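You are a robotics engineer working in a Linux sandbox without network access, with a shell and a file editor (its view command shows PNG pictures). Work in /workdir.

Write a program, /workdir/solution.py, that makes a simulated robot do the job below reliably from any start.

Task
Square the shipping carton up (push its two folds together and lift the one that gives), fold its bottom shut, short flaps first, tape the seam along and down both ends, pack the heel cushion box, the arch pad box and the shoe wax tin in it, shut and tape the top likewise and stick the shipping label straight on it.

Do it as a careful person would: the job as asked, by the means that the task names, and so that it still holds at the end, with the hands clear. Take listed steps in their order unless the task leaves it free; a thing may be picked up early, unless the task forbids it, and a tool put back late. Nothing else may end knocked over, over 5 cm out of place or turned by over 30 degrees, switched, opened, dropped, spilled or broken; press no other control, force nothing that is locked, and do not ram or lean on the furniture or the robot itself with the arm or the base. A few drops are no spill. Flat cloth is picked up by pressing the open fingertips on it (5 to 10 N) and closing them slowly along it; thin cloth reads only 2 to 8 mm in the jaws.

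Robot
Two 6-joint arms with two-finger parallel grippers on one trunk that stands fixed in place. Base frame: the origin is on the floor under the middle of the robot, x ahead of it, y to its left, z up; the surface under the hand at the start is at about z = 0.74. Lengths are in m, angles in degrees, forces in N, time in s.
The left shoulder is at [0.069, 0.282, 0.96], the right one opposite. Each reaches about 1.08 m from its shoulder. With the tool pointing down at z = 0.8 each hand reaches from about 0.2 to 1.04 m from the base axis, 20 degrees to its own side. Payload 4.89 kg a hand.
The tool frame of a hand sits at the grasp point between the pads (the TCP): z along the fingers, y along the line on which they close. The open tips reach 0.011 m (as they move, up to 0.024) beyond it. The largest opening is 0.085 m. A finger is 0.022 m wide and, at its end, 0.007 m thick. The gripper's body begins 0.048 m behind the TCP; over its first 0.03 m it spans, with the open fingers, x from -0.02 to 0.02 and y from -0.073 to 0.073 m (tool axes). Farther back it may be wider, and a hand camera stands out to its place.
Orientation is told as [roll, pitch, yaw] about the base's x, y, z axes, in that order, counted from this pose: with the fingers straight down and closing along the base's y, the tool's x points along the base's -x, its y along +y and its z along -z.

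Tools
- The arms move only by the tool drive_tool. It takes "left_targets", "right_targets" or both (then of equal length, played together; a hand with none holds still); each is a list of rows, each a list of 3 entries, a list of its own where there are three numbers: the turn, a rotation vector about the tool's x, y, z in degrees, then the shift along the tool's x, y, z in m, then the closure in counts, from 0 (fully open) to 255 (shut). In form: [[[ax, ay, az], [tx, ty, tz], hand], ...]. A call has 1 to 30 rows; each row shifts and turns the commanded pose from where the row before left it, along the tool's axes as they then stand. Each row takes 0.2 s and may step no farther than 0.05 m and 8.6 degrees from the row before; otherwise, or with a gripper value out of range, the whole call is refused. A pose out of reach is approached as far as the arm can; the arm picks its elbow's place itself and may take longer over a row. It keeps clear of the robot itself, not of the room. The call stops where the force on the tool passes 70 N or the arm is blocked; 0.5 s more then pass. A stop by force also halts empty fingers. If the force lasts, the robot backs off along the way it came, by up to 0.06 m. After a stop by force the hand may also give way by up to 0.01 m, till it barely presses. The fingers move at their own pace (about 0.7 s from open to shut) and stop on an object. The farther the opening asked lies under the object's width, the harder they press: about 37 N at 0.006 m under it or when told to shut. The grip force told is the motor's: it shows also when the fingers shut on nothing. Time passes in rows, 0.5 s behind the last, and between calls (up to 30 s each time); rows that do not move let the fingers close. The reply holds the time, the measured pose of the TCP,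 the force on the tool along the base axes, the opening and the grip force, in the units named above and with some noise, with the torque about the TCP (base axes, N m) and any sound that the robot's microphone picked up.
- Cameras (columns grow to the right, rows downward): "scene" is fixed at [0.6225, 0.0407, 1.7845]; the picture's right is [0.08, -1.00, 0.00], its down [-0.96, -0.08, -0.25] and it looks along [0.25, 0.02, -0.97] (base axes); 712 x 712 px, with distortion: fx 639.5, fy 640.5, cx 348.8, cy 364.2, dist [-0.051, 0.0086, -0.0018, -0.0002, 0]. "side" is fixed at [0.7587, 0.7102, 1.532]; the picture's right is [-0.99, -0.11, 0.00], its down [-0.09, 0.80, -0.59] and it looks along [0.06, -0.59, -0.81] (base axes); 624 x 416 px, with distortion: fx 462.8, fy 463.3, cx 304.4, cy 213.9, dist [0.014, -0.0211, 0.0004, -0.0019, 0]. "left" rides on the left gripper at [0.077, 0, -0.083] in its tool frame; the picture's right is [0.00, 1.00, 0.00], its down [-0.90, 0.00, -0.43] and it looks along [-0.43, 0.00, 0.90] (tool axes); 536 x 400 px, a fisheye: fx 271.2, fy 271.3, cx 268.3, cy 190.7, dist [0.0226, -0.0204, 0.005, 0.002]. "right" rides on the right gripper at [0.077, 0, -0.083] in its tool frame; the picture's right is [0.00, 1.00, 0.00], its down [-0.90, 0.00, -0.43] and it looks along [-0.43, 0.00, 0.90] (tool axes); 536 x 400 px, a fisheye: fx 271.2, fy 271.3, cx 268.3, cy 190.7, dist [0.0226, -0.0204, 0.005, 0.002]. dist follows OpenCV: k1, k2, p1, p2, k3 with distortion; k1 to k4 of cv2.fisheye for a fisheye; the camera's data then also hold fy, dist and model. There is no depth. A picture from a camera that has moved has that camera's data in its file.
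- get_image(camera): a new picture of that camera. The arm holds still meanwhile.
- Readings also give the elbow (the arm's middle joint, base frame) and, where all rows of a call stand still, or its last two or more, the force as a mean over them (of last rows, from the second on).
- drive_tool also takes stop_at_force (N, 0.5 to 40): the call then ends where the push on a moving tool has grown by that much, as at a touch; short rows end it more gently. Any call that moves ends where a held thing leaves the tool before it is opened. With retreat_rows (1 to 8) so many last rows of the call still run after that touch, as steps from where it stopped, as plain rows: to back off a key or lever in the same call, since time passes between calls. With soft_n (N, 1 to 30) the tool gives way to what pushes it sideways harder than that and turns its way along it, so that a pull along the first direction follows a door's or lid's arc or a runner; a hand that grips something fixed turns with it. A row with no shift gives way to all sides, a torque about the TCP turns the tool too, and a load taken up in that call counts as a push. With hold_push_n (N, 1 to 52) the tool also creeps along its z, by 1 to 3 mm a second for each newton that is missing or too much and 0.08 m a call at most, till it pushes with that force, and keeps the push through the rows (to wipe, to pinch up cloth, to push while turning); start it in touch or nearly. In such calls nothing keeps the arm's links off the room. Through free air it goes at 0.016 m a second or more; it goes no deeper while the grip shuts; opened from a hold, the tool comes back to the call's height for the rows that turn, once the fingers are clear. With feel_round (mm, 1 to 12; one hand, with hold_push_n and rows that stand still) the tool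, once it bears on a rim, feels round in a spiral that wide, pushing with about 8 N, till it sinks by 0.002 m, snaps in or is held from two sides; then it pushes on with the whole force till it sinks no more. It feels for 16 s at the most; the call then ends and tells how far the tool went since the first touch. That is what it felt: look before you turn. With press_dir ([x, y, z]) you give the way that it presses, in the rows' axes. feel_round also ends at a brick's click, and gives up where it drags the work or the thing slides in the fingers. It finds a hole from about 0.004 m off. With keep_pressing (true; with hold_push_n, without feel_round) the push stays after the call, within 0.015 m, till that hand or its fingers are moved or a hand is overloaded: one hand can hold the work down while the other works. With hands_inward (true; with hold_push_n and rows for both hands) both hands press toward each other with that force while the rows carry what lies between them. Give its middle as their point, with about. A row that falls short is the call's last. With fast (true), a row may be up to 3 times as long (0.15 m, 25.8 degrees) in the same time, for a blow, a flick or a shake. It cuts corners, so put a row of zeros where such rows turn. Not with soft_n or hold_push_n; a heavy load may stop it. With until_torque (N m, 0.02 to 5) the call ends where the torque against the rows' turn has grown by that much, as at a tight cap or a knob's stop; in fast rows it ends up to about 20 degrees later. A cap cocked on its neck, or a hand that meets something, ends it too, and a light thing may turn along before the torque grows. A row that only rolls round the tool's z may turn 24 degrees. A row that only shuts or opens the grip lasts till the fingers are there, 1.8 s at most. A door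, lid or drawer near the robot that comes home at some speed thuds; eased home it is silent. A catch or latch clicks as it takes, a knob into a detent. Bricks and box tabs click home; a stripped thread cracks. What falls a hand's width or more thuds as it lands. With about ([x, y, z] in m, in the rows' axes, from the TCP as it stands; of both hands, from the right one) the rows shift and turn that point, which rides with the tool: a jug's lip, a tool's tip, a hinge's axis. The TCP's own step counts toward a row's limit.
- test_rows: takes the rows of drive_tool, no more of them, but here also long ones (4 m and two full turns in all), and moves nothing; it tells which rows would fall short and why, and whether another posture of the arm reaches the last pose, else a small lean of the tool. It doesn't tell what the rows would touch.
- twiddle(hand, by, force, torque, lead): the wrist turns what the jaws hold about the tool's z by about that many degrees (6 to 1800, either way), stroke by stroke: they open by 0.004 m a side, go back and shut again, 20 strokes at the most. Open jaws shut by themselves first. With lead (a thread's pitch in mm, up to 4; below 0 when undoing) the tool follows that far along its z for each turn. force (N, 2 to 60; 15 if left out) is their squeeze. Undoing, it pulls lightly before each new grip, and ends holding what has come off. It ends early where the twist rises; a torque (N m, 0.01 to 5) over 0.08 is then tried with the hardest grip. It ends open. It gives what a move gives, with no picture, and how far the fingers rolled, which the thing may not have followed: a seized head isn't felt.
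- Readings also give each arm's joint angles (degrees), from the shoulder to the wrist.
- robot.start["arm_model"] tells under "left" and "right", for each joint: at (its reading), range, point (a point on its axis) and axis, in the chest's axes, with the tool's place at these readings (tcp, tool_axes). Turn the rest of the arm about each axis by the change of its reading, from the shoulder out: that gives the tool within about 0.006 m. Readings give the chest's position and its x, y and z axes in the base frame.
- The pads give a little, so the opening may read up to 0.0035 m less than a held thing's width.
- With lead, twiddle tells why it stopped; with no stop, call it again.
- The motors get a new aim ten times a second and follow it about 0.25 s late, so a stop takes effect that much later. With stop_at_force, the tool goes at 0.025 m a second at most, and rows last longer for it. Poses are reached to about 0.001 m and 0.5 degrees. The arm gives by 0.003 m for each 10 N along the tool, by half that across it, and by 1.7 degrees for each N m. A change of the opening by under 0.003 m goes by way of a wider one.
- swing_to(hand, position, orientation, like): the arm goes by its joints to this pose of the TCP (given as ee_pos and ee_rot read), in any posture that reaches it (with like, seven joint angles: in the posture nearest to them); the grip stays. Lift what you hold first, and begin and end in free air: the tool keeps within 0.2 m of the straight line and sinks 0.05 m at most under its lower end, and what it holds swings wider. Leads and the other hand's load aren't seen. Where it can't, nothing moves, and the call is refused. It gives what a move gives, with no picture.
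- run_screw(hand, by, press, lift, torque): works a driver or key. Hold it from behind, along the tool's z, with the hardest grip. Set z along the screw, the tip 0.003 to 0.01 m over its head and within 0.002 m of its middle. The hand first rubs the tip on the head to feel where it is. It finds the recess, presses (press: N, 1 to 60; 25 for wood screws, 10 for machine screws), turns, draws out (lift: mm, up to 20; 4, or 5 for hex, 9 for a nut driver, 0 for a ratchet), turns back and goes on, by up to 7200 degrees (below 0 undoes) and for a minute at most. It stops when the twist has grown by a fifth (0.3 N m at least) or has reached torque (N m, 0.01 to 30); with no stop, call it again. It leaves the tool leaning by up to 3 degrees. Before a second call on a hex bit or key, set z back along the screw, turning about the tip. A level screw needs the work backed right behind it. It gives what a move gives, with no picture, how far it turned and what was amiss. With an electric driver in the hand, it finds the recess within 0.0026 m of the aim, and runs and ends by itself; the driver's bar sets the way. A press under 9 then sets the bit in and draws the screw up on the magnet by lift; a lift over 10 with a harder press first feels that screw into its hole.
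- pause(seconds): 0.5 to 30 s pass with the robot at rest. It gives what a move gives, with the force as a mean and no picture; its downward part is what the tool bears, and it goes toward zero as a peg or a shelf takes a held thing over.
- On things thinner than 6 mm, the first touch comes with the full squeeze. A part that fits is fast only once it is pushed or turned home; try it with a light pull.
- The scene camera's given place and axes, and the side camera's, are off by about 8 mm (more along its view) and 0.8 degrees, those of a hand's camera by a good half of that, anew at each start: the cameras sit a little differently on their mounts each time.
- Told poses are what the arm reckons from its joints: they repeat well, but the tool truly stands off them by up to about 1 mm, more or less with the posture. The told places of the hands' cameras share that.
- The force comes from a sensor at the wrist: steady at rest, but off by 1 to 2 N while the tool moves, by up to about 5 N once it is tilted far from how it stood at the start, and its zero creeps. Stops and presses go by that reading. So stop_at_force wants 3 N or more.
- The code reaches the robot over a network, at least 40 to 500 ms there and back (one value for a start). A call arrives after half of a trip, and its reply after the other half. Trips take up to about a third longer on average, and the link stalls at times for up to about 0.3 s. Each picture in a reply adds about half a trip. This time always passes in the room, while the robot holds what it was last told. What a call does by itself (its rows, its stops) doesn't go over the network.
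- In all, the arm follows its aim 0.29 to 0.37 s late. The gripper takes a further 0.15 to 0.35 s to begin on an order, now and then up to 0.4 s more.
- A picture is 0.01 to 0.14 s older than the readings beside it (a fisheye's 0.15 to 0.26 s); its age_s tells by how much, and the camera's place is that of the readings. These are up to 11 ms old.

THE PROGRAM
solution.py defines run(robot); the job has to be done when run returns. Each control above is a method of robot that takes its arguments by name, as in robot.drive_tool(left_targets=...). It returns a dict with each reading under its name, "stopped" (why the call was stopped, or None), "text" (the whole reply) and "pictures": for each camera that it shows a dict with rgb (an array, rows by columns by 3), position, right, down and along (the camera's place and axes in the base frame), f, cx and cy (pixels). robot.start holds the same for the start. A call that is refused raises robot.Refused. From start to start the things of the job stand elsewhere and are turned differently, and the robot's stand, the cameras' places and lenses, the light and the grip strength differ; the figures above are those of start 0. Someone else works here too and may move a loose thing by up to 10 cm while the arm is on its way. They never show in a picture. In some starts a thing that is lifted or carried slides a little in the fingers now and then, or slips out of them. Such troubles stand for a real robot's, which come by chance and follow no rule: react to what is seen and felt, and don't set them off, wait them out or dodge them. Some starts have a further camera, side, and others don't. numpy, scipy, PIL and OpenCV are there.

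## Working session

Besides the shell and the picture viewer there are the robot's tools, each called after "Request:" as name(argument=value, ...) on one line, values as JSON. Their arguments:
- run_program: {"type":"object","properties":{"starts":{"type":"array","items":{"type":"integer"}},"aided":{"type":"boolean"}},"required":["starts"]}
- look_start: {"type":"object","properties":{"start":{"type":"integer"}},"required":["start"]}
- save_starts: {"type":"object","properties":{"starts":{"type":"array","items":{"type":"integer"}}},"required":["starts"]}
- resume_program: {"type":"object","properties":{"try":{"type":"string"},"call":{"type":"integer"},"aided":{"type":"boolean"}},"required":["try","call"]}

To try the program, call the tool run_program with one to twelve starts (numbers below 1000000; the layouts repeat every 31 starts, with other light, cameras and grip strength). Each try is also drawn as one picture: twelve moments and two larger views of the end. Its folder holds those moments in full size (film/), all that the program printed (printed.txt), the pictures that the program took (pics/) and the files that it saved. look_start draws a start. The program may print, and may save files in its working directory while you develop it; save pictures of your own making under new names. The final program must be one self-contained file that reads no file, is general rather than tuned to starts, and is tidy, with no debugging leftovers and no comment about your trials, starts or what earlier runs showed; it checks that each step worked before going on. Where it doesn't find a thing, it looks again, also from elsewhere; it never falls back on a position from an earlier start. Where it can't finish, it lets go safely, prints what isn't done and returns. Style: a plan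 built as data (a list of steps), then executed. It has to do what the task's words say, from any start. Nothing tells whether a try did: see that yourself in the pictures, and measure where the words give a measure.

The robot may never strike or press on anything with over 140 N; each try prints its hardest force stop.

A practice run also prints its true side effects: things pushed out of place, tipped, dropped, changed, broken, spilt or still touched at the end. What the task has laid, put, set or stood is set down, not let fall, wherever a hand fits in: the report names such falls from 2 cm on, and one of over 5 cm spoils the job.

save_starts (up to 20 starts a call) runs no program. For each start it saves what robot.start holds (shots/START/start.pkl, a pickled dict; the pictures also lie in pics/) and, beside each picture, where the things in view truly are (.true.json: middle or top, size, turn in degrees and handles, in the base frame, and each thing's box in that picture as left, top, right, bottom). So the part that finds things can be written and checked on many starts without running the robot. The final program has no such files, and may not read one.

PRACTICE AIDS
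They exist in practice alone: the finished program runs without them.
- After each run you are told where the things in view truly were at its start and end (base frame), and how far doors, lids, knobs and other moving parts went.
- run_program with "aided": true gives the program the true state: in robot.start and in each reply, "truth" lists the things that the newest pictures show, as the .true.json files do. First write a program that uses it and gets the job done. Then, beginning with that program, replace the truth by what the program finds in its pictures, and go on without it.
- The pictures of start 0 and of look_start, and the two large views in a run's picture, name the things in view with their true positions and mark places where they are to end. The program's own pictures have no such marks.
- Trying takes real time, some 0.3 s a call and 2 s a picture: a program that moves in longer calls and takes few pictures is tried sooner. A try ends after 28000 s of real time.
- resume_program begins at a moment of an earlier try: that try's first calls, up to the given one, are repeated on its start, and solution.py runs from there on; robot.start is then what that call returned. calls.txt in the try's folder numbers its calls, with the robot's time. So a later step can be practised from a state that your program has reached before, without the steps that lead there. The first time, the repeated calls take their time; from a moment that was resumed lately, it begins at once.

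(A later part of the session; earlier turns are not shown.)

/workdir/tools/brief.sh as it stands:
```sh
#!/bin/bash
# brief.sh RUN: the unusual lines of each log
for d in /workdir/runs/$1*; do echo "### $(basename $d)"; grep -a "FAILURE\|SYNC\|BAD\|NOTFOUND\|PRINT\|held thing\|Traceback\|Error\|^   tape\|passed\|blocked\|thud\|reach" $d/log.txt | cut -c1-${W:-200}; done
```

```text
truly, at the end (base frame, m): shipping carton middle [0.793, 0.216, 0.792], turned -41.0 degrees; heel cushion box middle [0.728, 0.192, 0.765], turned 51.0 degrees; shipping carton inside top [0.734, 0.146, 0.748], turned -41.0 degrees; arch pad box middle [0.776, 0.138, 0.762], turned 49.0 degrees; shoe wax tin middle [0.677, 0.126, 0.76], turned -62.0 degrees; shipping label middle [0.713, 0.113, 0.845], turned -131.0 degrees; shipping carton left top flap middle [0.687, 0.188, 0.839], turned to 89.9 degrees (shut 90.0, open 0.0); shipping carton left wall middle [0.651, 0.216, 0.792], turned to 87.9 degrees (shut 90.0, open 0.0); shipping carton front top flap middle [0.764, 0.181, 0.843], turned to 90.1 degrees (shut 90.0, open 0.0); shipping carton back top flap middle [0.708, 0.107, 0.843], turned to 90.1 degrees (shut 90.0, open 0.0); shipping carton left bottom flap middle [0.687, 0.188, 0.745], turned to 89.7 degrees (shut 90.0, open 0.0); label feeder middle [0.726, -0.15, 0.777], turned -79.0 degrees; shipping carton right top flap middle [0.785, 0.1, 0.839], turned to 89.9 degrees (shut 90.0, open 0.0); shipping carton front bottom flap middle [0.764, 0.181, 0.742], turned to 90.0 degrees (shut 90.0, open 0.0)
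truly, parts that move: shipping carton back bottom flap turns from 90 (shut) to 0 (open) degrees: 0 at the start, 0 to 90.3 on the way, 90 at the end; shipping carton right bottom flap turns from 90 (shut) to 0 (open) degrees: -0 at the start, -0 to 122.2 on the way, 89.7 at the end; shipping carton back wall turns from 90 (shut) to 0 (open) degrees: 178 at the start, 49.6 to 178 on the way, 92.1 at the end; shipping carton left bottom flap turns from 90 (shut) to 0 (open) degrees: 0 at the start, 0 to 116.8 on the way, 89.7 at the end; shipping carton front bottom flap turns from 90 (shut) to 0 (open) degrees: 0 at the start, 0 to 90.3 on the way, 90 at the end; shipping carton left wall turns from 90 (shut) to 0 (open) degrees: 2 at the start, 2 to 130.4 on the way, 87.9 at the end; shipping carton left top flap turns from 90 (shut) to 0 (open) degrees: 0 at the start, 0 to 114 on the way, 89.9 at the end; shipping carton front top flap turns from 90 (shut) to 0 (open) degrees: 0 at the start, -1.1 to 90.3 on the way, 90.1 at the end
The carton is packed, taped and labelled.

start 146: the program ran to its end; ended at 791 s after 403 calls; force stops 0; side effects: none; picture: runs/048_start146/film.png
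truly, at the start (base frame, m): heel cushion box middle [0.84, 0.464, 0.767], turned 63.0 degrees; shipping carton inside top [0.798, 0.159, 0.833], turned -117.0 degrees; arch pad box middle [0.768, 0.5, 0.764], turned 63.0 degrees; shoe wax tin middle [0.698, 0.536, 0.761], turned 63.0 degrees; shipping label middle [0.689, -0.253, 0.815], turned -112.0 degrees; shipping carton back bottom flap middle [0.672, 0.021, 0.752], turned to 0.0 degrees (shut 90.0, open 0.0); shipping carton right bottom flap middle [0.666, 0.001, 0.745], turned to -0.0 degrees (shut 90.0, open 0.0); shipping carton back wall middle [0.758, -0.022, 0.752], turned to 178.0 degrees (shut 90.0, open 0.0); shipping carton right wall middle [0.749, -0.04, 0.745], turned to 2.0 degrees (shut 90.0, open 0.0); order board middle [0.77, 0.499, 0.744], turned 63.0 degrees; label feeder middle [0.702, -0.258, 0.777], turned -112.0 degrees; shipping carton right top flap middle [0.832, -0.082, 0.745], turned to -0.0 degrees (shut 90.0, open 0.0); shipping carton back top flap middle [0.844, -0.065, 0.752], turned to 0.0 degrees (shut 90.0, open 0.0); shipping carton front bottom flap middle [0.752, 0.182, 0.742], turned to 0.0 degrees (shut 90.0, open 0.0); shipping carton left bottom flap middle [0.765, 0.198, 0.749], turned to 0.0 degrees (shut 90.0, open 0.0)
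truly, at the end (base frame, m): shipping carton middle [0.792, 0.11, 0.792], turned -41.0 degrees; heel cushion box middle [0.727, 0.087, 0.765], turned 50.0 degrees; shipping carton inside top [0.732, 0.04, 0.748], turned -41.0 degrees; arch pad box middle [0.776, 0.032, 0.762], turned 49.0 degrees; shoe wax tin middle [0.672, 0.022, 0.76], turned 138.0 degrees; shipping label middle [0.712, 0.007, 0.845], turned -131.0 degrees; label feeder middle [0.702, -0.258, 0.777], turned -112.0 degrees; order board middle [0.77, 0.499, 0.744], turned 63.0 degrees; shipping carton left top flap middle [0.685, 0.083, 0.839], turned to 89.9 degrees (shut 90.0, open 0.0); shipping carton left wall middle [0.649, 0.112, 0.792], turned to 88.3 degrees (shut 90.0, open 0.0); red tape gun middle [0.899, -0.304, 0.769], turned 93.0 degrees; shipping carton front top flap middle [0.762, 0.075, 0.843], turned to 90.1 degrees (shut 90.0, open 0.0)
truly, parts that move: shipping carton back bottom flap turns from 90 (shut) to 0 (open) degrees: 0 at the start, 0 to 90.3 on the way, 90 at the end; shipping carton right bottom flap turns from 90 (shut) to 0 (open) degrees: -0 at the start, -0 to 124.8 on the way, 89.7 at the end; shipping carton back wall turns from 90 (shut) to 0 (open) degrees: 178 at the start, 49 to 178 on the way, 91.7 at the end; shipping carton right wall turns from 90 (shut) to 0 (open) degrees: 2 at the start, 2 to 131.1 on the way, 88.3 at the end; shipping carton right top flap turns from 90 (shut) to 0 (open) degrees: -0 at the start, -0 to 113.5 on the way, 89.9 at the end; shipping carton back top flap turns from 90 (shut) to 0 (open) degrees: 0 at the start, -0.1 to 90.3 on the way, 90.1 at the end; shipping carton front bottom flap turns from 90 (shut) to 0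 (open) degrees: 0 at the start, 0 to 90.3 on the way, 90 at the end; shipping carton left bottom flap turns from 90 (shut) to 0 (open) degrees: 0 at the start, 0 to 115.3 on the way, 89.7 at the end
Trouble while trying to pack the shoe wax tin: a move was stopped in row 14 (left hand): the held thing left the tool.
The carton is packed, taped and labelled.

start 148: the program ran to its end; ended at 152 s after 76 calls; force stops 0; side effects: none; picture: runs/048_start148/film.png
truly, at the start (base frame, m): shipping carton middle [0.834, 0.259, 0.742], turned -103.0 degrees; heel cushion box middle [0.818, 0.618, 0.767], turned 130.0 degrees; shipping carton inside top [0.79, 0.27, 0.833], turned -103.0 degrees; arch pad box middle [0.757, 0.566, 0.764], turned 130.0 degrees; shoe wax tin middle [0.697, 0.516, 0.761], turned 130.0 degrees; shipping label middle [0.715, -0.129, 0.815], turned -55.0 degrees; label feeder middle [0.726, -0.122, 0.777], turned -55.0 degrees; shipping carton right bottom flap middle [0.697, 0.086, 0.745], turned to -0.0 degrees (shut 90.0, open 0.0); shipping carton back bottom flap middle [0.698, 0.107, 0.752], turned to 0.0 degrees (shut 90.0, open 0.0); shipping carton back wall middle [0.792, 0.084, 0.752], turned to 178.0 degrees (shut 90.0, open 0.0); order board middle [0.759, 0.568, 0.744], turned 130.0 degrees
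truly, at the end (base frame, m): shipping carton middle [0.79, 0.274, 0.742], turned -86.0 degrees; heel cushion box middle [0.818, 0.618, 0.767], turned 130.0 degrees; shipping carton inside top [0.746, 0.271, 0.833], turned -86.0 degrees; arch pad box middle [0.757, 0.566, 0.764], turned 130.0 degrees; shoe wax tin middle [0.697, 0.516, 0.761], turned 130.0 degrees; shipping label middle [0.715, -0.129, 0.815], turned -55.0 degrees; shipping carton left bottom flap middle [0.696, 0.293, 0.773], turned to 0.0 degrees (shut 90.0, open 0.0); shipping carton left wall middle [0.788, 0.299, 0.773], turned to 18.1 degrees (shut 90.0, open 0.0); shipping carton front bottom flap middle [0.694, 0.268, 0.742], turned to 0.2 degrees (shut 90.0, open 0.0); order board middle [0.759, 0.568, 0.744], turned 130.0 degrees; shipping carton left top flap middle [0.881, 0.305, 0.773], turned to 0.0 degrees (shut 90.0, open 0.0); shipping carton back bottom flap middle [0.705, 0.097, 0.801], turned to 0.0 degrees (shut 90.0, open 0.0); label feeder middle [0.726, -0.122, 0.777], turned -55.0 degrees
truly, parts that move: shipping carton right bottom flap turns from 90 (shut) to 0 (open) degrees: -0 at the start, -0 to -0 on the way, 0 at the end; shipping carton back bottom flap turns from 90 (shut) to 0 (open) degrees: 0 at the start, 0 to 0 on the way, 0 at the end; shipping carton back wall turns from 90 (shut) to 0 (open) degrees: 178 at the start, 112.6 to 178 on the way, 161.9 at the end; shipping carton left bottom flap turns from 90 (shut) to 0 (open) degrees: 0 at the start, 0 to 0 on the way, 0 at the end; shipping carton front bottom flap turns from 90 (shut) to 0 (open) degrees: 0 at the start, 0 to 0.2 on the way, 0.2 at the end; shipping carton left wall turns from 90 (shut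) to 0 (open) degrees: 2 at the start, 2 to 67.4 on the way, 18.1 at the end; shipping carton left top flap turns from 90 (shut) to 0 (open) degrees: 0 at the start, 0 to 0 on the way, 0 at the end; shipping carton front top flap turns from 90 (shut) to 0 (open) degrees: 0 at the start, 0 to 0.1 on the way, 0.1 at the end
Trouble while trying to set the carton square: there is no room for the arms.
Trouble while trying to set the carton square: there is no room for the arms.
Trouble while trying to set the carton square: there is no room for the arms.
Trouble while trying to set the carton square: there is no room for the arms.
Trouble while trying to set the carton square: there is no room for the arms.
Trouble while trying to set the carton square: there is no room for the arms.
Not done: set the carton square; stand it bottom up; turn its bottom seam to the gun; fold the short bottom flaps; fold the long bottom flaps; tape the bottom; put the gun back; check the bottom tape; lay the carton on its side; stand it top up; turn its top seam to the gun; pack the heel cushion box; pack the arch pad box; pack the shoe wax tin; fold the short top flaps; fold the long top flaps; tape the top; put the gun back; check the top tape; peel the label off the feeder; stick the label on; check the label; take the hands away.

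start 149: the program ran to its end; ended at 804 s after 412 calls; force stops 0; side effects: none; picture: runs/048_start149/film.png
truly, at the start (base frame, m): shipping carton middle [0.788, 0.07, 0.742], turned -90.0 degrees; heel cushion box middle [0.913, 0.448, 0.767], turned 166.0 degrees; shipping carton inside top [0.743, 0.07, 0.833], turned -90.0 degrees; arch pad box middle [0.894, 0.37, 0.764], turned 166.0 degrees; shoe wax tin middle [0.874, 0.294, 0.761], turned 166.0 degrees; shipping label middle [0.709, -0.34, 0.815], turned -90.0 degrees; shipping carton back bottom flap middle [0.692, -0.11, 0.752], turned to 0.0 degrees (shut 90.0, open 0.0); shipping carton right bottom flap middle [0.696, -0.13, 0.745], turned to -0.0 degrees (shut 90.0, open 0.0); label feeder middle [0.723, -0.34, 0.777], turned -90.0 degrees; shipping carton back wall middle [0.788, -0.11, 0.752], turned to 178.0 degrees (shut 90.0, open 0.0); shipping carton back top flap middle [0.884, -0.11, 0.752], turned to 0.0 degrees (shut 90.0, open 0.0); shipping carton left bottom flap middle [0.696, 0.09, 0.749], turned to 0.0 degrees (shut 90.0, open 0.0); shipping carton front bottom flap middle [0.692, 0.07, 0.742], turned to 0.0 degrees (shut 90.0, open 0.0); red tape gun middle [0.888, -0.405, 0.769], turned 90.0 degrees; shipping carton left wall middle [0.788, 0.09, 0.749], turned to 2.0 degrees (shut 90.0, open 0.0); order board middle [0.894, 0.372, 0.744], turned 166.0 degrees
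truly, at the end (base frame, m): shipping carton middle [0.792, 0.11, 0.792], turned -40.0 degrees; heel cushion box middle [0.727, 0.081, 0.765], turned -129.0 degrees; shipping carton inside top [0.733, 0.039, 0.748], turned -40.0 degrees; arch pad box middle [0.777, 0.029, 0.762], turned -130.0 degrees; shoe wax tin middle [0.673, 0.019, 0.76], turned 167.0 degrees; shipping label middle [0.711, 0.007, 0.845], turned -129.0 degrees; label feeder middle [0.723, -0.34, 0.777], turned -90.0 degrees; red tape gun middle [0.886, -0.403, 0.769], turned 89.0 degrees; shipping carton left top flap middle [0.684, 0.081, 0.839], turned to 89.9 degrees (shut 90.0, open 0.0); shipping carton left wall middle [0.648, 0.109, 0.792], turned to 88.6 degrees (shut 90.0, open 0.0); order board middle [0.894, 0.372, 0.744], turned 166.0 degrees; shipping carton front top flap middle [0.763, 0.075, 0.843], turned to 90.1 degrees (shut 90.0, open 0.0)
truly, parts that move: shipping carton back bottom flap turns from 90 (shut) to 0 (open) degrees: 0 at the start, 0 to 90.3 on the way, 90 at the end; shipping carton right bottom flap turns from 90 (shut) to 0 (open) degrees: -0 at the start, -0 to 125.8 on the way, 89.7 at the end; shipping carton back wall turns from 90 (shut) to 0 (open) degrees: 178 at the start, 49.1 to 178 on the way, 91.4 at the end; shipping carton back top flap turns from 90 (shut) to 0 (open) degrees: 0 at the start, -1.7 to 90.3 on the way, 90.1 at the end; shipping carton left bottom flap turns from 90 (shut) to 0 (open) degrees: 0 at the start, 0 to 114.8 on the way, 89.7 at the end; shipping carton front bottom flap turns from 90 (shut) to 0 (open) degrees: 0 at the start, 0 to 90.3 on the way, 90 at the end; shipping carton left wall turns from 90 (shut) to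 0 (open) degrees: 2 at the start, 2 to 130.9 on the way, 88.6 at the end; shipping carton left top flap turns from 90 (shut) to 0 (open) degrees: 0 at the start, 0 to 112.1 on the way, 89.9 at the end
Trouble while trying to lay the carton on its side: the carton did not go along.
Trouble while trying to pack the shoe wax tin: the shoe wax tin is not in the fingers.
The carton is packed, taped and labelled.

start 152: the program ran to its end; ended at 781 s after 382 calls; force stops 0; side effects: none; picture: runs/048_start152/film.png
truly, at the start (base frame, m): shipping carton middle [0.821, 0.209, 0.742], turned -92.0 degrees; heel cushion box middle [0.7, 0.561, 0.767], turned -154.0 degrees; shipping carton inside top [0.776, 0.211, 0.833], turned -92.0 degrees; arch pad box middle [0.736, 0.489, 0.764], turned -154.0 degrees; shoe wax tin middle [0.77, 0.419, 0.761], turned -154.0 degrees; shipping label middle [0.677, -0.138, 0.815], turned -100.0 degrees; label feeder middle [0.69, -0.141, 0.777], turned -100.0 degrees; shipping carton back bottom flap middle [0.719, 0.032, 0.752], turned to 0.0 degrees (shut 90.0, open 0.0); order board middle [0.735, 0.491, 0.744], turned -154.0 degrees; shipping carton back wall middle [0.815, 0.029, 0.752], turned to 178.0 degrees (shut 90.0, open 0.0); shipping carton front bottom flap middle [0.725, 0.212, 0.742], turned to 0.0 degrees (shut 90.0, open 0.0); shipping carton left bottom flap middle [0.729, 0.232, 0.749], turned to 0.0 degrees (shut 90.0, open 0.0); shipping carton back top flap middle [0.912, 0.027, 0.752], turned to 0.0 degrees (shut 90.0, open 0.0); shipping carton left wall middle [0.821, 0.229, 0.749], turned to 2.0 degrees (shut 90.0, open 0.0)
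truly, at the end (base frame, m): shipping carton middle [0.793, 0.211, 0.792], turned -39.0 degrees; heel cushion box middle [0.728, 0.185, 0.765], turned -128.0 degrees; shipping carton inside top [0.736, 0.14, 0.748], turned -39.0 degrees; arch pad box middle [0.778, 0.134, 0.762], turned -129.0 degrees; shoe wax tin middle [0.677, 0.118, 0.76], turned -148.0 degrees; shipping label middle [0.719, 0.105, 0.845], turned -129.0 degrees; shipping carton left top flap middle [0.687, 0.18, 0.839], turned to 89.9 degrees (shut 90.0, open 0.0); shipping carton left wall middle [0.651, 0.208, 0.792], turned to 87.9 degrees (shut 90.0, open 0.0); order board middle [0.735, 0.491, 0.744], turned -154.0 degrees; shipping carton front top flap middle [0.764, 0.176, 0.843], turned to 90.1 degrees (shut 90.0, open 0.0); shipping carton back top flap middle [0.712, 0.1, 0.843], turned to 90.1 degrees (shut 90.0, open 0.0); label feeder middle [0.69, -0.141, 0.777], turned -100.0 degrees; shipping carton left bottom flap middle [0.687, 0.18, 0.745], turned to 89.7 degrees (shut 90.0, open 0.0); shipping carton right top flap middle [0.789, 0.095, 0.839], turned to 89.9 degrees (shut 90.0, open 0.0); shipping carton front bottom flap middle [0.764, 0.176, 0.742], turned to 90.0 degrees (shut 90.0, open 0.0)
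truly, parts that move: shipping carton back bottom flap turns from 90 (shut) to 0 (open) degrees: 0 at the start, 0 to 90.3 on the way, 90 at the end; shipping carton back wall turns from 90 (shut) to 0 (open) degrees: 178 at the start, 48.3 to 178 on the way, 92.1 at the end; shipping carton front bottom flap turns from 90 (shut) to 0 (open) degrees: 0 at the start, 0 to 90.3 on the way, 90 at the end; shipping carton left bottom flap turns from 90 (shut) to 0 (open) degrees: 0 at the start, 0 to 113.7 on the way, 89.7 at the end; shipping carton back top flap turns from 90 (shut) to 0 (open) degrees: 0 at the start, 0 to 90.3 on the way, 90.1 at the end; shipping carton left wall turns from 90 (shut) to 0 (open) degrees: 2 at the start, 2 to 131.7 on the way, 87.9 at the end; shipping carton left top flap turns from 90 (shut) to 0 (open) degrees: 0 at the start, 0 to 113.6 on the way, 89.9 at the end; shipping carton front top flap turns from 90 (shut) to 0 (open) degrees: 0 at the start, -1.1 to 90.3 on the way, 90.1 at the end
The carton is packed, taped and labelled.

start 153: the program ran to its end; ended at 762 s after 380 calls; force stops 0; side effects: none; picture: runs/048_start153/film.png
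truly, at the start (base frame, m): shipping carton middle [0.869, -0.002, 0.742], turned -130.0 degrees; heel cushion box middle [0.867, 0.302, 0.767], turned 59.0 degrees; shipping carton inside top [0.835, 0.027, 0.833], turned -130.0 degrees; arch pad box middle [0.798, 0.343, 0.764], turned 59.0 degrees; shoe wax tin middle [0.73, 0.384, 0.761], turned 59.0 degrees; shipping label middle [0.69, -0.342, 0.815], turned -124.0 degrees; shipping carton back bottom flap middle [0.679, -0.077, 0.752], turned to 0.0 degrees (shut 90.0, open 0.0); shipping carton right bottom flap middle [0.669, -0.095, 0.745], turned to -0.0 degrees (shut 90.0, open 0.0); shipping carton back wall middle [0.753, -0.139, 0.752], turned to 178.0 degrees (shut 90.0, open 0.0); order board middle [0.8, 0.342, 0.744], turned 59.0 degrees; label feeder middle [0.702, -0.35, 0.777], turned -124.0 degrees; shipping carton back top flap middle [0.826, -0.202, 0.752], turned to 0.0 degrees (shut 90.0, open 0.0); shipping carton left bottom flap middle [0.811, 0.073, 0.749], turned to 0.0 degrees (shut 90.0, open 0.0); shipping carton front bottom flap middle [0.795, 0.06, 0.742], turned to 0.0 degrees (shut 90.0, open 0.0)
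truly, at the end (base frame, m): shipping carton middle [0.795, 0.081, 0.792], turned -41.0 degrees; heel cushion box middle [0.729, 0.057, 0.765], turned 50.0 degrees; shipping carton inside top [0.735, 0.012, 0.748], turned -41.0 degrees; arch pad box middle [0.778, 0.005, 0.762], turned 49.0 degrees; shoe wax tin middle [0.675, -0.006, 0.76], turned 63.0 degrees; shipping label middle [0.713, -0.02, 0.845], turned -130.0 degrees; label feeder middle [0.702, -0.35, 0.777], turned -124.0 degrees; order board middle [0.8, 0.342, 0.744], turned 59.0 degrees; red tape gun middle [0.895, -0.462, 0.769], turned 85.0 degrees; shipping carton left top flap middle [0.688, 0.055, 0.839], turned to 89.9 degrees (shut 90.0, open 0.0); shipping carton left wall middle [0.652, 0.084, 0.792], turned to 88.4 degrees (shut 90.0, open 0.0)
truly, parts that move: shipping carton back bottom flap turns from 90 (shut) to 0 (open) degrees: 0 at the start, 0 to 90.3 on the way, 90 at the end; shipping carton right bottom flap turns from 90 (shut) to 0 (open) degrees: -0 at the start, -0 to 127.7 on the way, 89.7 at the end; shipping carton back wall turns from 90 (shut) to 0 (open) degrees: 178 at the start, 49.1 to 178 on the way, 91.6 at the end; shipping carton back top flap turns from 90 (shut) to 0 (open) degrees: 0 at the start, -1 to 90.3 on the way, 90 at the end; shipping carton left bottom flap turns from 90 (shut) to 0 (open) degrees: 0 at the start, 0 to 113.6 on the way, 89.7 at the end; shipping carton front bottom flap turns from 90 (shut) to 0 (open) degrees: 0 at the start, 0 to 90.3 on the way, 90 at the end; shipping carton right wall turns from 90 (shut) to 0 (open) degrees: 2 at the start, 2 to 130.9 on the way, 88.4 at the end; shipping carton left wall turns from 90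 (shut) to 0 (open) degrees: 2 at the start, 2 to 130.9 on the way, 88.4 at the end
The carton is packed, taped and labelled.
```

```bash
cd /workdir && cat dev/scene.py && tools/brief.sh 048 | grep -v SYNC | cut -c1-220 | head -120
```

```text
# ------------------------------------------------------------------ looking

CAMERA_AT = vec(0.077, 0, -0.083)
BENCH = Blocks([block(vec(1.1, 0, TABLE - 0.1), (1.05, 3, 0.2))])
UNSEEN_THINGS = Blocks([block(vec(1.1, 0, TABLE), (1.05, 3, 0.3))])
WHOLE_BENCH = vec(0.8, 0, TABLE), (0.24, 0.6)
AZIMUTHS = {'left': (150, 110, 185, 80), 'right': (235, 265, 200, 290)}


def camera_pose(eye, target, o=OPEN):
    """The pose in which a hand's camera looks from eye at target, past the fingers."""
    z = unit(target - eye)
    R = frame(z, -z * (1, 1, 0)) @ rot(Y, 19)
    return Pose(eye - R @ CAMERA_AT, R, o)


def back_of_bench(x, y):
    """What the arms keep out of: the instruction card and the stand, behind x and to the right of y."""
    return Blocks([block(vec(x + 0.2, y - 1, 0.9), (0.4, 2, 0.32)), block(vec(1.35, 0, 0.9), (0.4, 3, 0.32))])


class Bench:
    """The things of the job, and the looking that keeps their places up to date."""

    def __init__(self, rig):
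        self.rig, self.mats = rig, {}
        self.fixes = {name: np.zeros(6) for name in CAMERA_SLACK}
        self.carton = Carton('carton', 0.8, 0.03, 0, 2, *FLAPS_OPEN, LYING)
        self.gun = Gun('tape gun', 0, 0, 90)
        self.feeder = Feeder('label feeder', 0, 0, 0, FEEDER_HEIGHT)
        self.board = OrderBoard('order board')
        self.goods = {article.name: article for article in (
            Article('heel cushion box', (0.11, 0.052, 0.036), 'blue'),
            Article('arch pad box', (0.12, 0.046, 0.03), 'yellow'),
            Tin('shoe wax tin', (0.055, 0.055, 0.025), 'red'))}
        self.things, self.settled, self.missing, self.sightings = [], [], [], []
        self.surveyed, self.side = False, 0
        self.back = back_of_bench(1.02, 1.0)
        rig.room = {'bench': UNSEEN_THINGS, 'back': self.back}

    def map_room(self):
        self.rig.room = {thing.name: Blocks([part.corners for part in thing.parts()]) for thing in self.things}
        self.rig.room.update(bench=BENCH, back=self.back)

    def shoot(self, *cameras):
        rig = self.rig
        rig.settle([hand for hand in HANDS if hand in cameras and rig.load[hand] is None])
        arms = [arm_balls(h, joints(h, rig.measured(h)), rig.opening(h)) for h in HANDS]
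        loaded = np.vstack(arms + [rig.body(h) for h in HANDS])
        return [View(name, rig.robot.get_image(camera=name)['pictures'][name],
                     np.vstack(arms) if name in HANDS else loaded, self.fixes, self.mats) for name in cameras]

    def others(self, thing):
        return [part for other in self.things if other is not thing for part in other.parts()]

    def is_in_carton(self, place):
        local = (place[:2] - self.carton.place[:2]) @ self.carton.top()[1][:2, :2]
        return self.carton.tipped == TOP_UP and (np.abs(local) < (LENGTH / 2, WIDTH / 2)).all()

    def grounded(self, thing, place):
        """A thing's place; that of an article gets the height of what it would stand on there."""
        if not (isinstance(thing, Article) and self.surveyed):
            return place
        on_board = (np.abs((place[:2] - self.board.place[:2]) @ self.board.axes()[:2, :2]) < ORDER_BOARD[:2] / 2).all()
        return np.r_[place[:3], 2 * BOARD if self.is_in_carton(place) else ORDER_BOARD[2] * on_board, place[4:]]

    def locate(self, thing, views, rigid=False, region=None):
        """Fits a thing to the views, near its last place or anywhere in a region; tells whether it is there.

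        A rigid fit only follows a thing of known shape, and leaves one that is out of view where it was."""
        others = self.others(thing)

        def fits(places):
            starts = places if rigid else [start for place in places for start in thing.postures(place)]
            return [refine(thing, self.grounded(thing, start), views, others, rigid) for start in starts]

        if region:
            fit, areas = Fit(thing.place, 0, 0, 0), [(np.r_[region[0][:2], thing.place[2:]], region[1])]
        else:
            fit, *rivals = fits([thing.place] + ([] if rigid else thing.other_shapes()))
            if rigid and fit.seen < 25:
                return True
            fit = best_fit(fit, rivals, 0.05)
            areas = [(place, (0.13, 0.13)) for place in (fit.place, *thing.elsewhere)]
        for area in areas:
            if fit.share < 0.75:
                fit = best_fit(fit, [found for found in fits(search(thing, views, *area)) if found.firmness >= 6], 0.1)
        if fit.share < thing.least_share - 0.1 * rigid or (fit.firmness < 6 and not rigid):
            return False
        thing.place, thing.elsewhere = self.grounded(thing, fit.place), []
        return True

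    def notice(self, thing, views):
        """Takes note if a thing that happens to be in view has been moved."""
        fit = refine(thing, thing.place, views, self.others(thing), rigid=True)
        if fit.seen > 40 and (fit.share < 0.6 or not thing.is_near(fit.place, 0.01, 5)):
            self.locate(thing, views)

    def viewpoints(self, target, hands, turn=0, azimuths=AZIMUTHS, away=0.26, up=0.32):
        """Poses from which the hands' cameras see a point."""
        rig, goals = self.rig, {}
        for hand in hands:
            other = OTHER[hand]
            beside = {other: goals.get(other, rig.aim[other])} if other in goals or other not in hands else {}
            poses = [camera_pose(target + yawed(a) @ X * away * far + Z * up, target)
                     for far in (1, 0.7) for a in np.roll(azimuths[hand], -turn)]
            with suppress(Failure):
                goals[hand] = rig.choose(poses, lambda pose: [{hand: pose, **beside}])
        require(goals, 'there is no room to look from')
        return goals

    def find(self, thing):
        """Looks at a thing with the empty hands, from other sides if it isn't found; returns the views."""
        self.map_room()
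        for turn in range(3):
            goals = self.viewpoints(thing.middle(), [h for h in HANDS if self.rig.load[h] is None], turn + self.side)
            self.rig.travel(goals)
            views = self.shoot('scene', *goals)
            if self.locate(thing, views) or (turn and self.locate(thing, views, region=WHOLE_BENCH)):
                for other in self.things:
                    if other is not thing and other not in self.settled + self.missing:
                        self.notice(other, views)
                self.map_room()
                return views
        raise Failure('the %s is not to be seen' % thing.name)

    def approach(self, thing, goals, margin=0.025):
        """Brings hands to poses near a thing and makes sure that it is still there; returns the views."""
        before = thing.place.copy()
        self.rig.travel(goals, margin)
        views = self.shoot('scene', *goals)
        stayed = self.locate(thing, views, rigid=True) and thing.is_near(before, 0.012, 5)
        self.map_room()
        if not stayed:
            self.missing.append(thing)
            raise Failure('the %s is no longer where it was' % thing.name)
        return views

    def calibrate(self, views):
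        """Adds views of the carton, as it stands now, to those that tell how the cameras sit."""
        model = copy(self.carton)
        self.sightings.append((model, views, self.others(self.carton)))
        calibrate(self.sightings, self.fixes)
        self.carton.place = model.place.copy()

    def survey(self):
        """Finds everything on the bench, and with the flat carton's help how the cameras sit."""
        rig, carton = self.rig, self.carton
        self.things = []
        self.fixes.update({name: np.zeros(6) for name in CAMERA_SLACK})
        rig.travel({h: camera_pose(vec(0.55, 0.03 + 0.3 * SIDE[h], 1.2), vec(0.82, 0.03 + 0.28 * SIDE[h], TABLE))
                    for h in HANDS})
        views = self.shoot('scene', *HANDS)
        carton.place = search(carton, views, np.r_[0.8, 0.03, 0, carton.place[3:]], (0.14, 0.26), 1)[0]
        for turn in (1, 2):
            azimuths = {'left': (105, 160, 130), 'right': (200, 255, 230)}
            rig.travel(self.viewpoints(carton.foot(), HANDS, turn - 1 + self.side, azimuths, 0.24, 0.37))
            views += self.shoot(*HANDS)
        self.sightings = []
        self.calibrate(views)
        require(refine(carton, carton.place, views).share > 0.75, 'the flat carton is not to be seen')
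        self.things.append(carton)
        for side, things in ((-1, [self.gun, self.feeder]), (1, self.goods.values())):
            for thing in things:
                self.seek(thing, views, (carton.foot() + Y * 0.35 * side, (0.22, 0.26)))
        self.seek(self.board, views, (np.median([article.foot() for article in self.goods.values()], axis=0), (0.06, 0.06)))
        self.back = back_of_bench(max(1.02, self.gun.place[0] + 0.07), carton.place[1] + 0.27)
        self.surveyed = True
        self.map_room()

    def seek(self, thing, views, region):
        """Finds a thing in a region: in these views, or else from other sides."""
        hand, turn = HANDS[int(region[0][1] < 0)], 0
        while not self.locate(thing, views, region=region):
            require(turn < 3, 'the %s is not to be seen' % thing.name)
            self.rig.travel(self.viewpoints(region[0], [hand], turn, up=0.4))
            views, turn = self.shoot('scene', hand), turn + 1
        self.things.append(thing)
### 048_start124
 21  44.9 make_room:1329[3] |l 732 171 790 F-0.6 -0.1 0.6 o52.4 |r 769 -127 790 F-1.6 -0.4 0.7 o52.0 STOP in row 3 (left hand): the held thing left the tool; 
   tape |47 44 -20 |45 44 -24 |43 47 -24 |42 49 -20 |42 50 -10 |41 50 5 |44 48 23 |- - 18 |- - 16 |- 53 - |- 51 -
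177 359.4 carry:1445[8] |l 740 166 837 F-0.5 -0.2 -0.5 o50.4 |r 739 -107 838 F-2.1 -1.7 0.1 o50.4 STOP in row 6 (right hand): the held thing left the tool;
204 410.6 carry:1445[8] |l 628 116 808 F-2.0 -1.2 -0.3 o50.4 |r 839 -60 810 F-2.1 -1.2 0.1 o50.4 STOP in row 6 (left hand): the held thing left the tool; 
   tape |48 45 -21 |43 47 -20 |41 49 -8 |39 49 10 |39 51 15 |40 51 13 |42 49 10 |- - 50 |- - 49 |- 55 - |- 54 -
PRINT The carton is packed, taped and labelled.
### 048_start126
   tape |44 39 -8 |41 39 -15 |41 43 -13 |43 46 -5 |44 47 10 |47 46 23 |47 44 39 |- - 26 |- - 23 |- 46 - |- 47 -
   tape |45 40 -13 |41 43 -10 |40 46 2 |42 48 22 |41 49 32 |44 48 32 |46 46 31 |- - 55 |- - 46 |- 50 - |- 46 -
PRINT The carton is packed, taped and labelled.
### 048_start130
 21  43.9 make_room:1329[3] |l 766 76 785 F1.0 1.6 -2.0 o54.8 |r 765 -227 785 F1.6 -0.8 -1.6 o51.3 STOP in row 3 (left hand): the held thing left the tool; 
   tape |22 38 -15 |14 41 -19 |11 43 -18 |9 45 -12 |9 46 -1 |12 46 15 |16 45 30 |- - 21 |- - 16 |- 46 - |- 46 -
201 421.6 carry:1445[8] |l 628 16 809 F1.3 1.9 -1.2 o50.0 |r 839 -160 809 F0.9 -2.3 3.9 o62.9 STOP in row 6 (right hand): the held thing left the tool;
255 525.7 take:1541[4] |l 885 306 847 F0.7 0.5 -0.5 o0.0 STOP in row 4 (left hand): the held thing left the tool; 
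FAILURE a move was stopped in row 4 (left hand): the held thing left the tool [('pack', 1729), ('take', 1541), ('move', 326), ('play', 312), ('require', 2019), ('require', 26)]
PRINT Trouble while trying to pack the shoe wax tin: a move was stopped in row 4 (left hand): the held thing left the tool.
277 556.5 pack:1730/tr/ap[14] |l 809 91 977 F1.4 1.6 -1.6 o0.0 STOP in row 9 (left hand): the held thing left the tool;  heard: thud
FAILURE a move was stopped in row 9 (left hand): the held thing left the tool [('pack', 1730), ('approach', 1109), ('travel', 384), ('play', 312), ('require', 2019), ('require', 26)]
PRINT Trouble while trying to pack the shoe wax tin: a move was stopped in row 9 (left hand): the held thing left the tool.
   tape |28 37 -18 |16 42 -16 |12 44 -5 |10 47 12 |9 47 24 |11 47 23 |16 45 23 |- - 46 |- - 45 |- 48 - |- 47 -
FAILURE no clear way for the arms [('check_label', 1794), ('find', 1096), ('travel', 385)]
PRINT Trouble while trying to check the label: no clear way for the arms.
PRINT The carton is packed, taped and labelled.
### 048_start135
 21  41.5 make_room:1329[3] |l 750 179 786 F0.6 -0.6 0.1 o52.4 |r 750 -123 788 F0.2 -0.9 -0.2 o52.1 STOP in row 3 (left hand): the held thing left the tool; 
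   tape |21 41 -21 |5 44 -24 |-5 46 -22 |-11 50 -17 |-12 50 -7 |-11 52 9 |-6 49 22 |- - 20 |- - 19 |- 49 - |- 48 -
202 398.5 carry:1445[8] |l 628 126 809 F-0.1 -1.3 0.2 o50.3 |r 837 -50 811 F2.1 -3.0 -0.9 o50.3 STOP in row 6 (left hand): the held thing left the tool; 
   tape |43 45 -23 |15 47 -20 |-4 51 -8 |-10 52 9 |-11 53 11 |-10 54 -0 |-6 52 -6 |- - 47 |- - 42 |- 47 - |- 44 -
   NOTFOUND#59 label fee 783.5 -285.5 2.2 75.0 | sh 0.48 fm 14 n 100 fits 4 cpu 0.4
FAILURE the label feeder is no longer where it was [('peel_label', 1755), ('approach', 1115)]
PRINT Trouble while trying to peel the label off the feeder: the label feeder is no longer where it was.
   NOTFOUND#62 label fee 784.8 -285.5 2.3 75.0 | sh 0.49 fm 14 n 100 fits 4 cpu 0.3
FAILURE the label feeder is no longer where it was [('peel_label', 1755), ('approach', 1115)]
PRINT Trouble while trying to peel the label off the feeder: the label feeder is no longer where it was.
   NOTFOUND#65 label fee 784.2 -285.3 2.3 75.0 | sh 0.47 fm 13 n 100 fits 4 cpu 0.4
FAILURE the label feeder is no longer where it was [('peel_label', 1755), ('approach', 1115)]
PRINT Trouble while trying to peel the label off the feeder: the label feeder is no longer where it was.
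   NOTFOUND#68 label fee 784.0 -285.2 2.3 75.0 | sh 0.51 fm 16 n 100 fits 4 cpu 0.4
FAILURE the label feeder is no longer where it was [('peel_label', 1755), ('approach', 1115)]
PRINT Trouble while trying to peel the label off the feeder: the label feeder is no longer where it was.
   NOTFOUND#71 label fee 784.9 -285.3 2.1 75.0 | sh 0.46 fm 13 n 100 fits 4 cpu 0.3
FAILURE the label feeder is no longer where it was [('peel_label', 1755), ('approach', 1115)]
PRINT Trouble while trying to peel the label off the feeder: the label feeder is no longer where it was.
   NOTFOUND#74 label fee 784.5 -285.5 2.3 75.0 | sh 0.50 fm 15 n 101 fits 4 cpu 0.4
FAILURE the label feeder is no longer where it was [('peel_label', 1755), ('approach', 1115)]
PRINT Trouble while trying to peel the label off the feeder: the label feeder is no longer where it was.
PRINT Not done: peel the label off the feeder; stick the label on; check the label; take the hands away.
### 048_start137
 21  39.7 make_room:1329[3] |l 793 77 781 F2.9 0.8 -6.0 o52.4 |r 830 -224 781 F3.2 -0.7 -5.7 o52.0 STOP in row 3 (left hand): the held thing left the tool; 
   tape |16 45 -20 |15 44 -25 |18 45 -23 |24 49 -17 |28 50 -5 |33 49 10 |39 50 27 |- - 22 |- - 19 |- 52 - |- 49 -
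   tape |18 41 -23 |15 44 -22 |17 49 -11 |20 49 7 |25 52 20 |32 52 22 |36 50 12 |- - 43 |- - 41 |- 53 - |- 55 -
PRINT The carton is packed, taped and labelled.
### 048_start140
 21  45.2 make_room:1329[3] |l 753 99 787 F2.2 1.2 -3.9 o52.4 |r 752 -204 787 F1.8 -1.1 -3.0 o51.7 STOP in row 3 (left hand): the held thing left the tool; 
   tape |44 39 -21 |30 43 -24 |12 44 -23 |-4 48 -19 |-9 47 -8 |-11 47 8 |- 49 23 |- - 26 |- - 23 |- 52 - |- 49 -
176 369.9 carry:1445[8] |l 740 101 837 F-0.2 2.1 1.2 o50.0 |r 740 -171 837 F-0.3 -0.8 0.2 o50.3 STOP in row 6 (right hand): the held thing left the tool;
190 396.9 carry:1445[8] |l 742 101 820 F0.2 4.2 -0.3 o50.0 |r 740 -170 820 F-0.2 -2.4 -0.6 o50.3 STOP in row 3 (right hand): the held thing left the tool;
204 425.1 carry:1445[8] |l 628 49 809 F1.4 -1.5 4.3 o50.0 |r 837 -125 810 F0.9 -0.8 -0.2 o50.3 STOP in row 6 (right hand): the held thing left the tool;
221 452.7 pack:1730/tr/ap[15] |l 734 113 1077 F0.0 0.9 -0.1 o0.0 STOP in row 12 (left hand): the held thing left the tool; heard: thud
FAILURE a move was stopped in row 12 (left hand): the held thing left the tool [('pack', 1730), ('approach', 1109), ('travel', 384), ('play', 312), ('require', 2019), ('require', 26)]
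PRINT Trouble while trying to pack the heel cushion box: a move was stopped in row 12 (left hand): the held thing left the tool.
240 483.3 carry:1445[8] |l 628 6 808 F1.8 -1.9 4.8 o50.0 |r 838 -171 809 F0.0 -1.0 -0.7 o50.3 STOP in row 6 (right hand): the held thing left the tool;
274 548.0 carry:1445[8] |l 629 51 808 F2.4 -2.1 4.0 o50.0 |r 837 -126 810 F0.5 -0.2 0.3 o50.3 STOP in row 6 (right hand): the held thing left the tool;
   tape |46 41 -22 |31 44 -20 |14 46 -9 |2 47 8 |-7 52 19 |-8 52 22 |- 50 14 |- - 49 |- - 48 |- 57 - |- 51 -
PRINT The carton is packed, taped and labelled.
### 048_start142
 21  43.7 make_room:1329[3] |l 703 321 786 F3.3 2.1 -4.9 o52.4 |r 702 19 785 F2.8 -0.1 -4.7 o51.6 STOP in row 3 (left hand): the held thing left the tool; 
   tape |29 42 -17 |15 43 -22 |3 46 -20 |-4 47 -13 |-6 48 -2 |-6 48 13 |-3 47 26 |- - 26 |- - 23 |- 48 - |- 48 -
204 423.1 carry:1445[8] |l 627 231 808 F1.1 1.9 -0.2 o50.4 |r 836 53 810 F0.6 -1.6 0.2 o50.4 STOP in row 7 (left hand): the held thing left the tool; 
   tape |27 41 -19 |13 42 -22 |2 45 -19 |-3 47 -9 |-5 47 4 |-4 48 16 |-1 47 31 |- - 27 |- - 23 |- 50 - |- 50 -
PRINT The carton is packed, taped and labelled.
### 048_start146
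 21  47.0 make_room:1329[3] |l 750 220 786 F0.4 0.5 -0.7 o51.1 |r 751 -80 786 F0.8 -0.1 -1.1 o51.1 STOP in row 3 (left hand): the held thing left the tool; 
   tape |24 42 -16 |18 44 -20 |17 46 -18 |16 48 -14 |18 46 -1 |22 48 14 |28 44 29 |- - 27 |- - 25 |- 47 - |- 45 -
191 391.7 carry:1445[8] |l 741 177 809 F-2.2 -2.7 1.9 o50.0 |r 743 -95 808 F-0.2 1.6 -0.5 o50.0 STOP in row 6 (left hand): the held thing left the tool; 
261 520.3 pack:1730/tr/ap[15] |l 678 110 1070 F-0.6 -0.4 1.4 o0.0 STOP in row 14 (left hand): the held thing left the tool; heard: thud
FAILURE a move was stopped in row 14 (left hand): the held thing left the tool [('pack', 1730), ('approach', 1109), ('travel', 384), ('play', 312), ('require', 2019), ('require', 26)]
PRINT Trouble while trying to pack the shoe wax tin: a move was stopped in row 14 (left hand): the held thing left the tool.
   tape |26 41 -15 |17 44 -12 |15 46 1 |13 47 18 |15 50 23 |18 48 18 |23 47 17 |- - 49 |- - 46 |- 46 - |- 49 -
PRINT The carton is packed, taped and labelled.
### 048_start148
 21  48.2 make_room:1329[3] |l 781 363 778 F1.3 0.1 -3.4 o51.1 |r 781 61 778 F0.7 -0.7 -0.9 o51.4 STOP in row 3 (right hand): the held thing left the tool;
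FAILURE there is no room for the arms [('set_square', 1391), ('choose', 2022), ('choose', 367), ('require', 2019), ('require', 26)]
PRINT Trouble while trying to set the carton square: there is no room for the arms.
FAILURE there is no room for the arms [('set_square', 1391), ('choose', 2022), ('choose', 367), ('require', 2019), ('require', 26)]
PRINT Trouble while trying to set the carton square: there is no room for the arms.
FAILURE there is no room for the arms [('set_square', 1391), ('choose', 2022), ('choose', 367), ('require', 2019), ('require', 26)]
PRINT Trouble while trying to set the carton square: there is no room for the arms.
FAILURE there is no room for the arms [('set_square', 1391), ('choose', 2022), ('choose', 367), ('require', 2019), ('require', 26)]
PRINT Trouble while trying to set the carton square: there is no room for the arms.
FAILURE there is no room for the arms [('set_square', 1391), ('choose', 2022), ('choose', 367), ('require', 2019), ('require', 26)]
PRINT Trouble while trying to set the carton square: there is no room for the arms.
FAILURE there is no room for the arms [('set_square', 1391), ('choose', 2022), ('choose', 367), ('require', 2019), ('require', 26)]
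PRINT Trouble while trying to set the carton square: there is no room for the arms.
PRINT Not done: set the carton square; stand it bottom up; turn its bottom seam to the gun; fold the short bottom flaps; fold the long bottom flaps; tape the bottom; put the gun back; check the bottom
### 048_start149
   tape |49 39 -12 |46 40 -20 |45 42 -18 |43 45 -10 |47 47 3 |43 48 17 |47 48 28 |- - 29 |- - 26 |- 51 - |- 50 -
165 328.1 carry:1444[26] |l 628 131 909 F1.0 -1.7 -2.2 o50.5 |r 830 -52 913 F-0.4 -2.7 0.7 o49.3 STOP in row 5 (left hand): the held thing left the tool; 
167 336.2 carry:1445[8] |l 740 179 838 F1.1 2.0 3.1 o50.8 |r 739 -98 837 F-2.1 -5.7 2.0 o50.8 STOP in row 6 (left hand): the held thing left the tool; 
FAILURE the carton did not go along [('carry', 1447), ('require', 2019), ('require', 26)]
PRINT Trouble while trying to lay the carton on its side: the carton did not go along.
186 369.6 carry:1444[14] |l 740 176 852 F1.3 0.5 2.0 o50.5 |r 742 -97 852 F-1.5 -4.5 1.2 o49.3 STOP in row 14 (left hand): the held thing left the tool;
214 426.8 carry:1445[8] |l 627 124 809 F1.0 -1.4 -1.1 o53.6 |r 837 -52 809 F-1.2 -2.3 1.8 o52.5 STOP in row 6 (right hand): the held thing left the tool;
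FAILURE the shoe wax tin is not in the fingers [('pack', 1729), ('take', 1535)]
PRINT Trouble while trying to pack the shoe wax tin: the shoe wax tin is not in the fingers.
   tape |44 41 -16 |44 43 -14 |43 45 -1 |44 47 15 |44 48 13 |42 48 4 |48 48 -2 |- - 59 |- - 54 |- 53 - |- 53 -
PRINT The carton is packed, taped and labelled.
### 048_start152
 21  44.2 make_room:1329[3] |l 812 294 790 F2.9 1.1 -4.8 o52.5 |r 813 -8 790 F2.7 -0.2 -5.1 o52.0 STOP in row 3 (left hand): the held thing left the tool; 
   tape |32 43 -21 |22 46 -26 |20 46 -24 |18 50 -18 |21 51 -8 |24 53 8 |31 50 21 |- - 20 |- - 22 |- 52 - |- 49 -
   tape |31 43 -22 |22 46 -24 |19 48 -22 |18 51 -15 |19 52 -2 |23 51 12 |28 52 24 |- - 12 |- - 21 |- 57 - |- 54 - |- - 15 |- - 12
PRINT The carton is packed, taped and labelled.
### 048_start153
 22  49.6 make_room:1329[3] |l 700 150 789 F-1.4 1.3 0.2 o52.5 |r 700 -150 789 F-0.9 -0.4 0.2 o52.5 STOP in row 3 (left hand): the held thing left the tool; 
   tape |32 39 -19 |22 40 -23 |14 43 -22 |16 46 -15 |17 48 -3 |21 48 13 |27 47 28 |- - 25 |- - 18 |- 49 - |- 46 -
190 390.9 carry:1445[8] |l 740 146 808 F-0.1 0.0 0.9 o50.4 |r 739 -127 808 F0.9 -0.4 -1.8 o50.4 STOP in row 6 (left hand): the held thing left the tool; 
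   tape |36 43 -22 |22 43 -20 |18 47 -7 |18 47 10 |16 48 16 |21 48 10 |25 49 6 |- - 50 |- - 51 |- 53 - |- 53 -
PRINT The carton is packed, taped and labelled.
```

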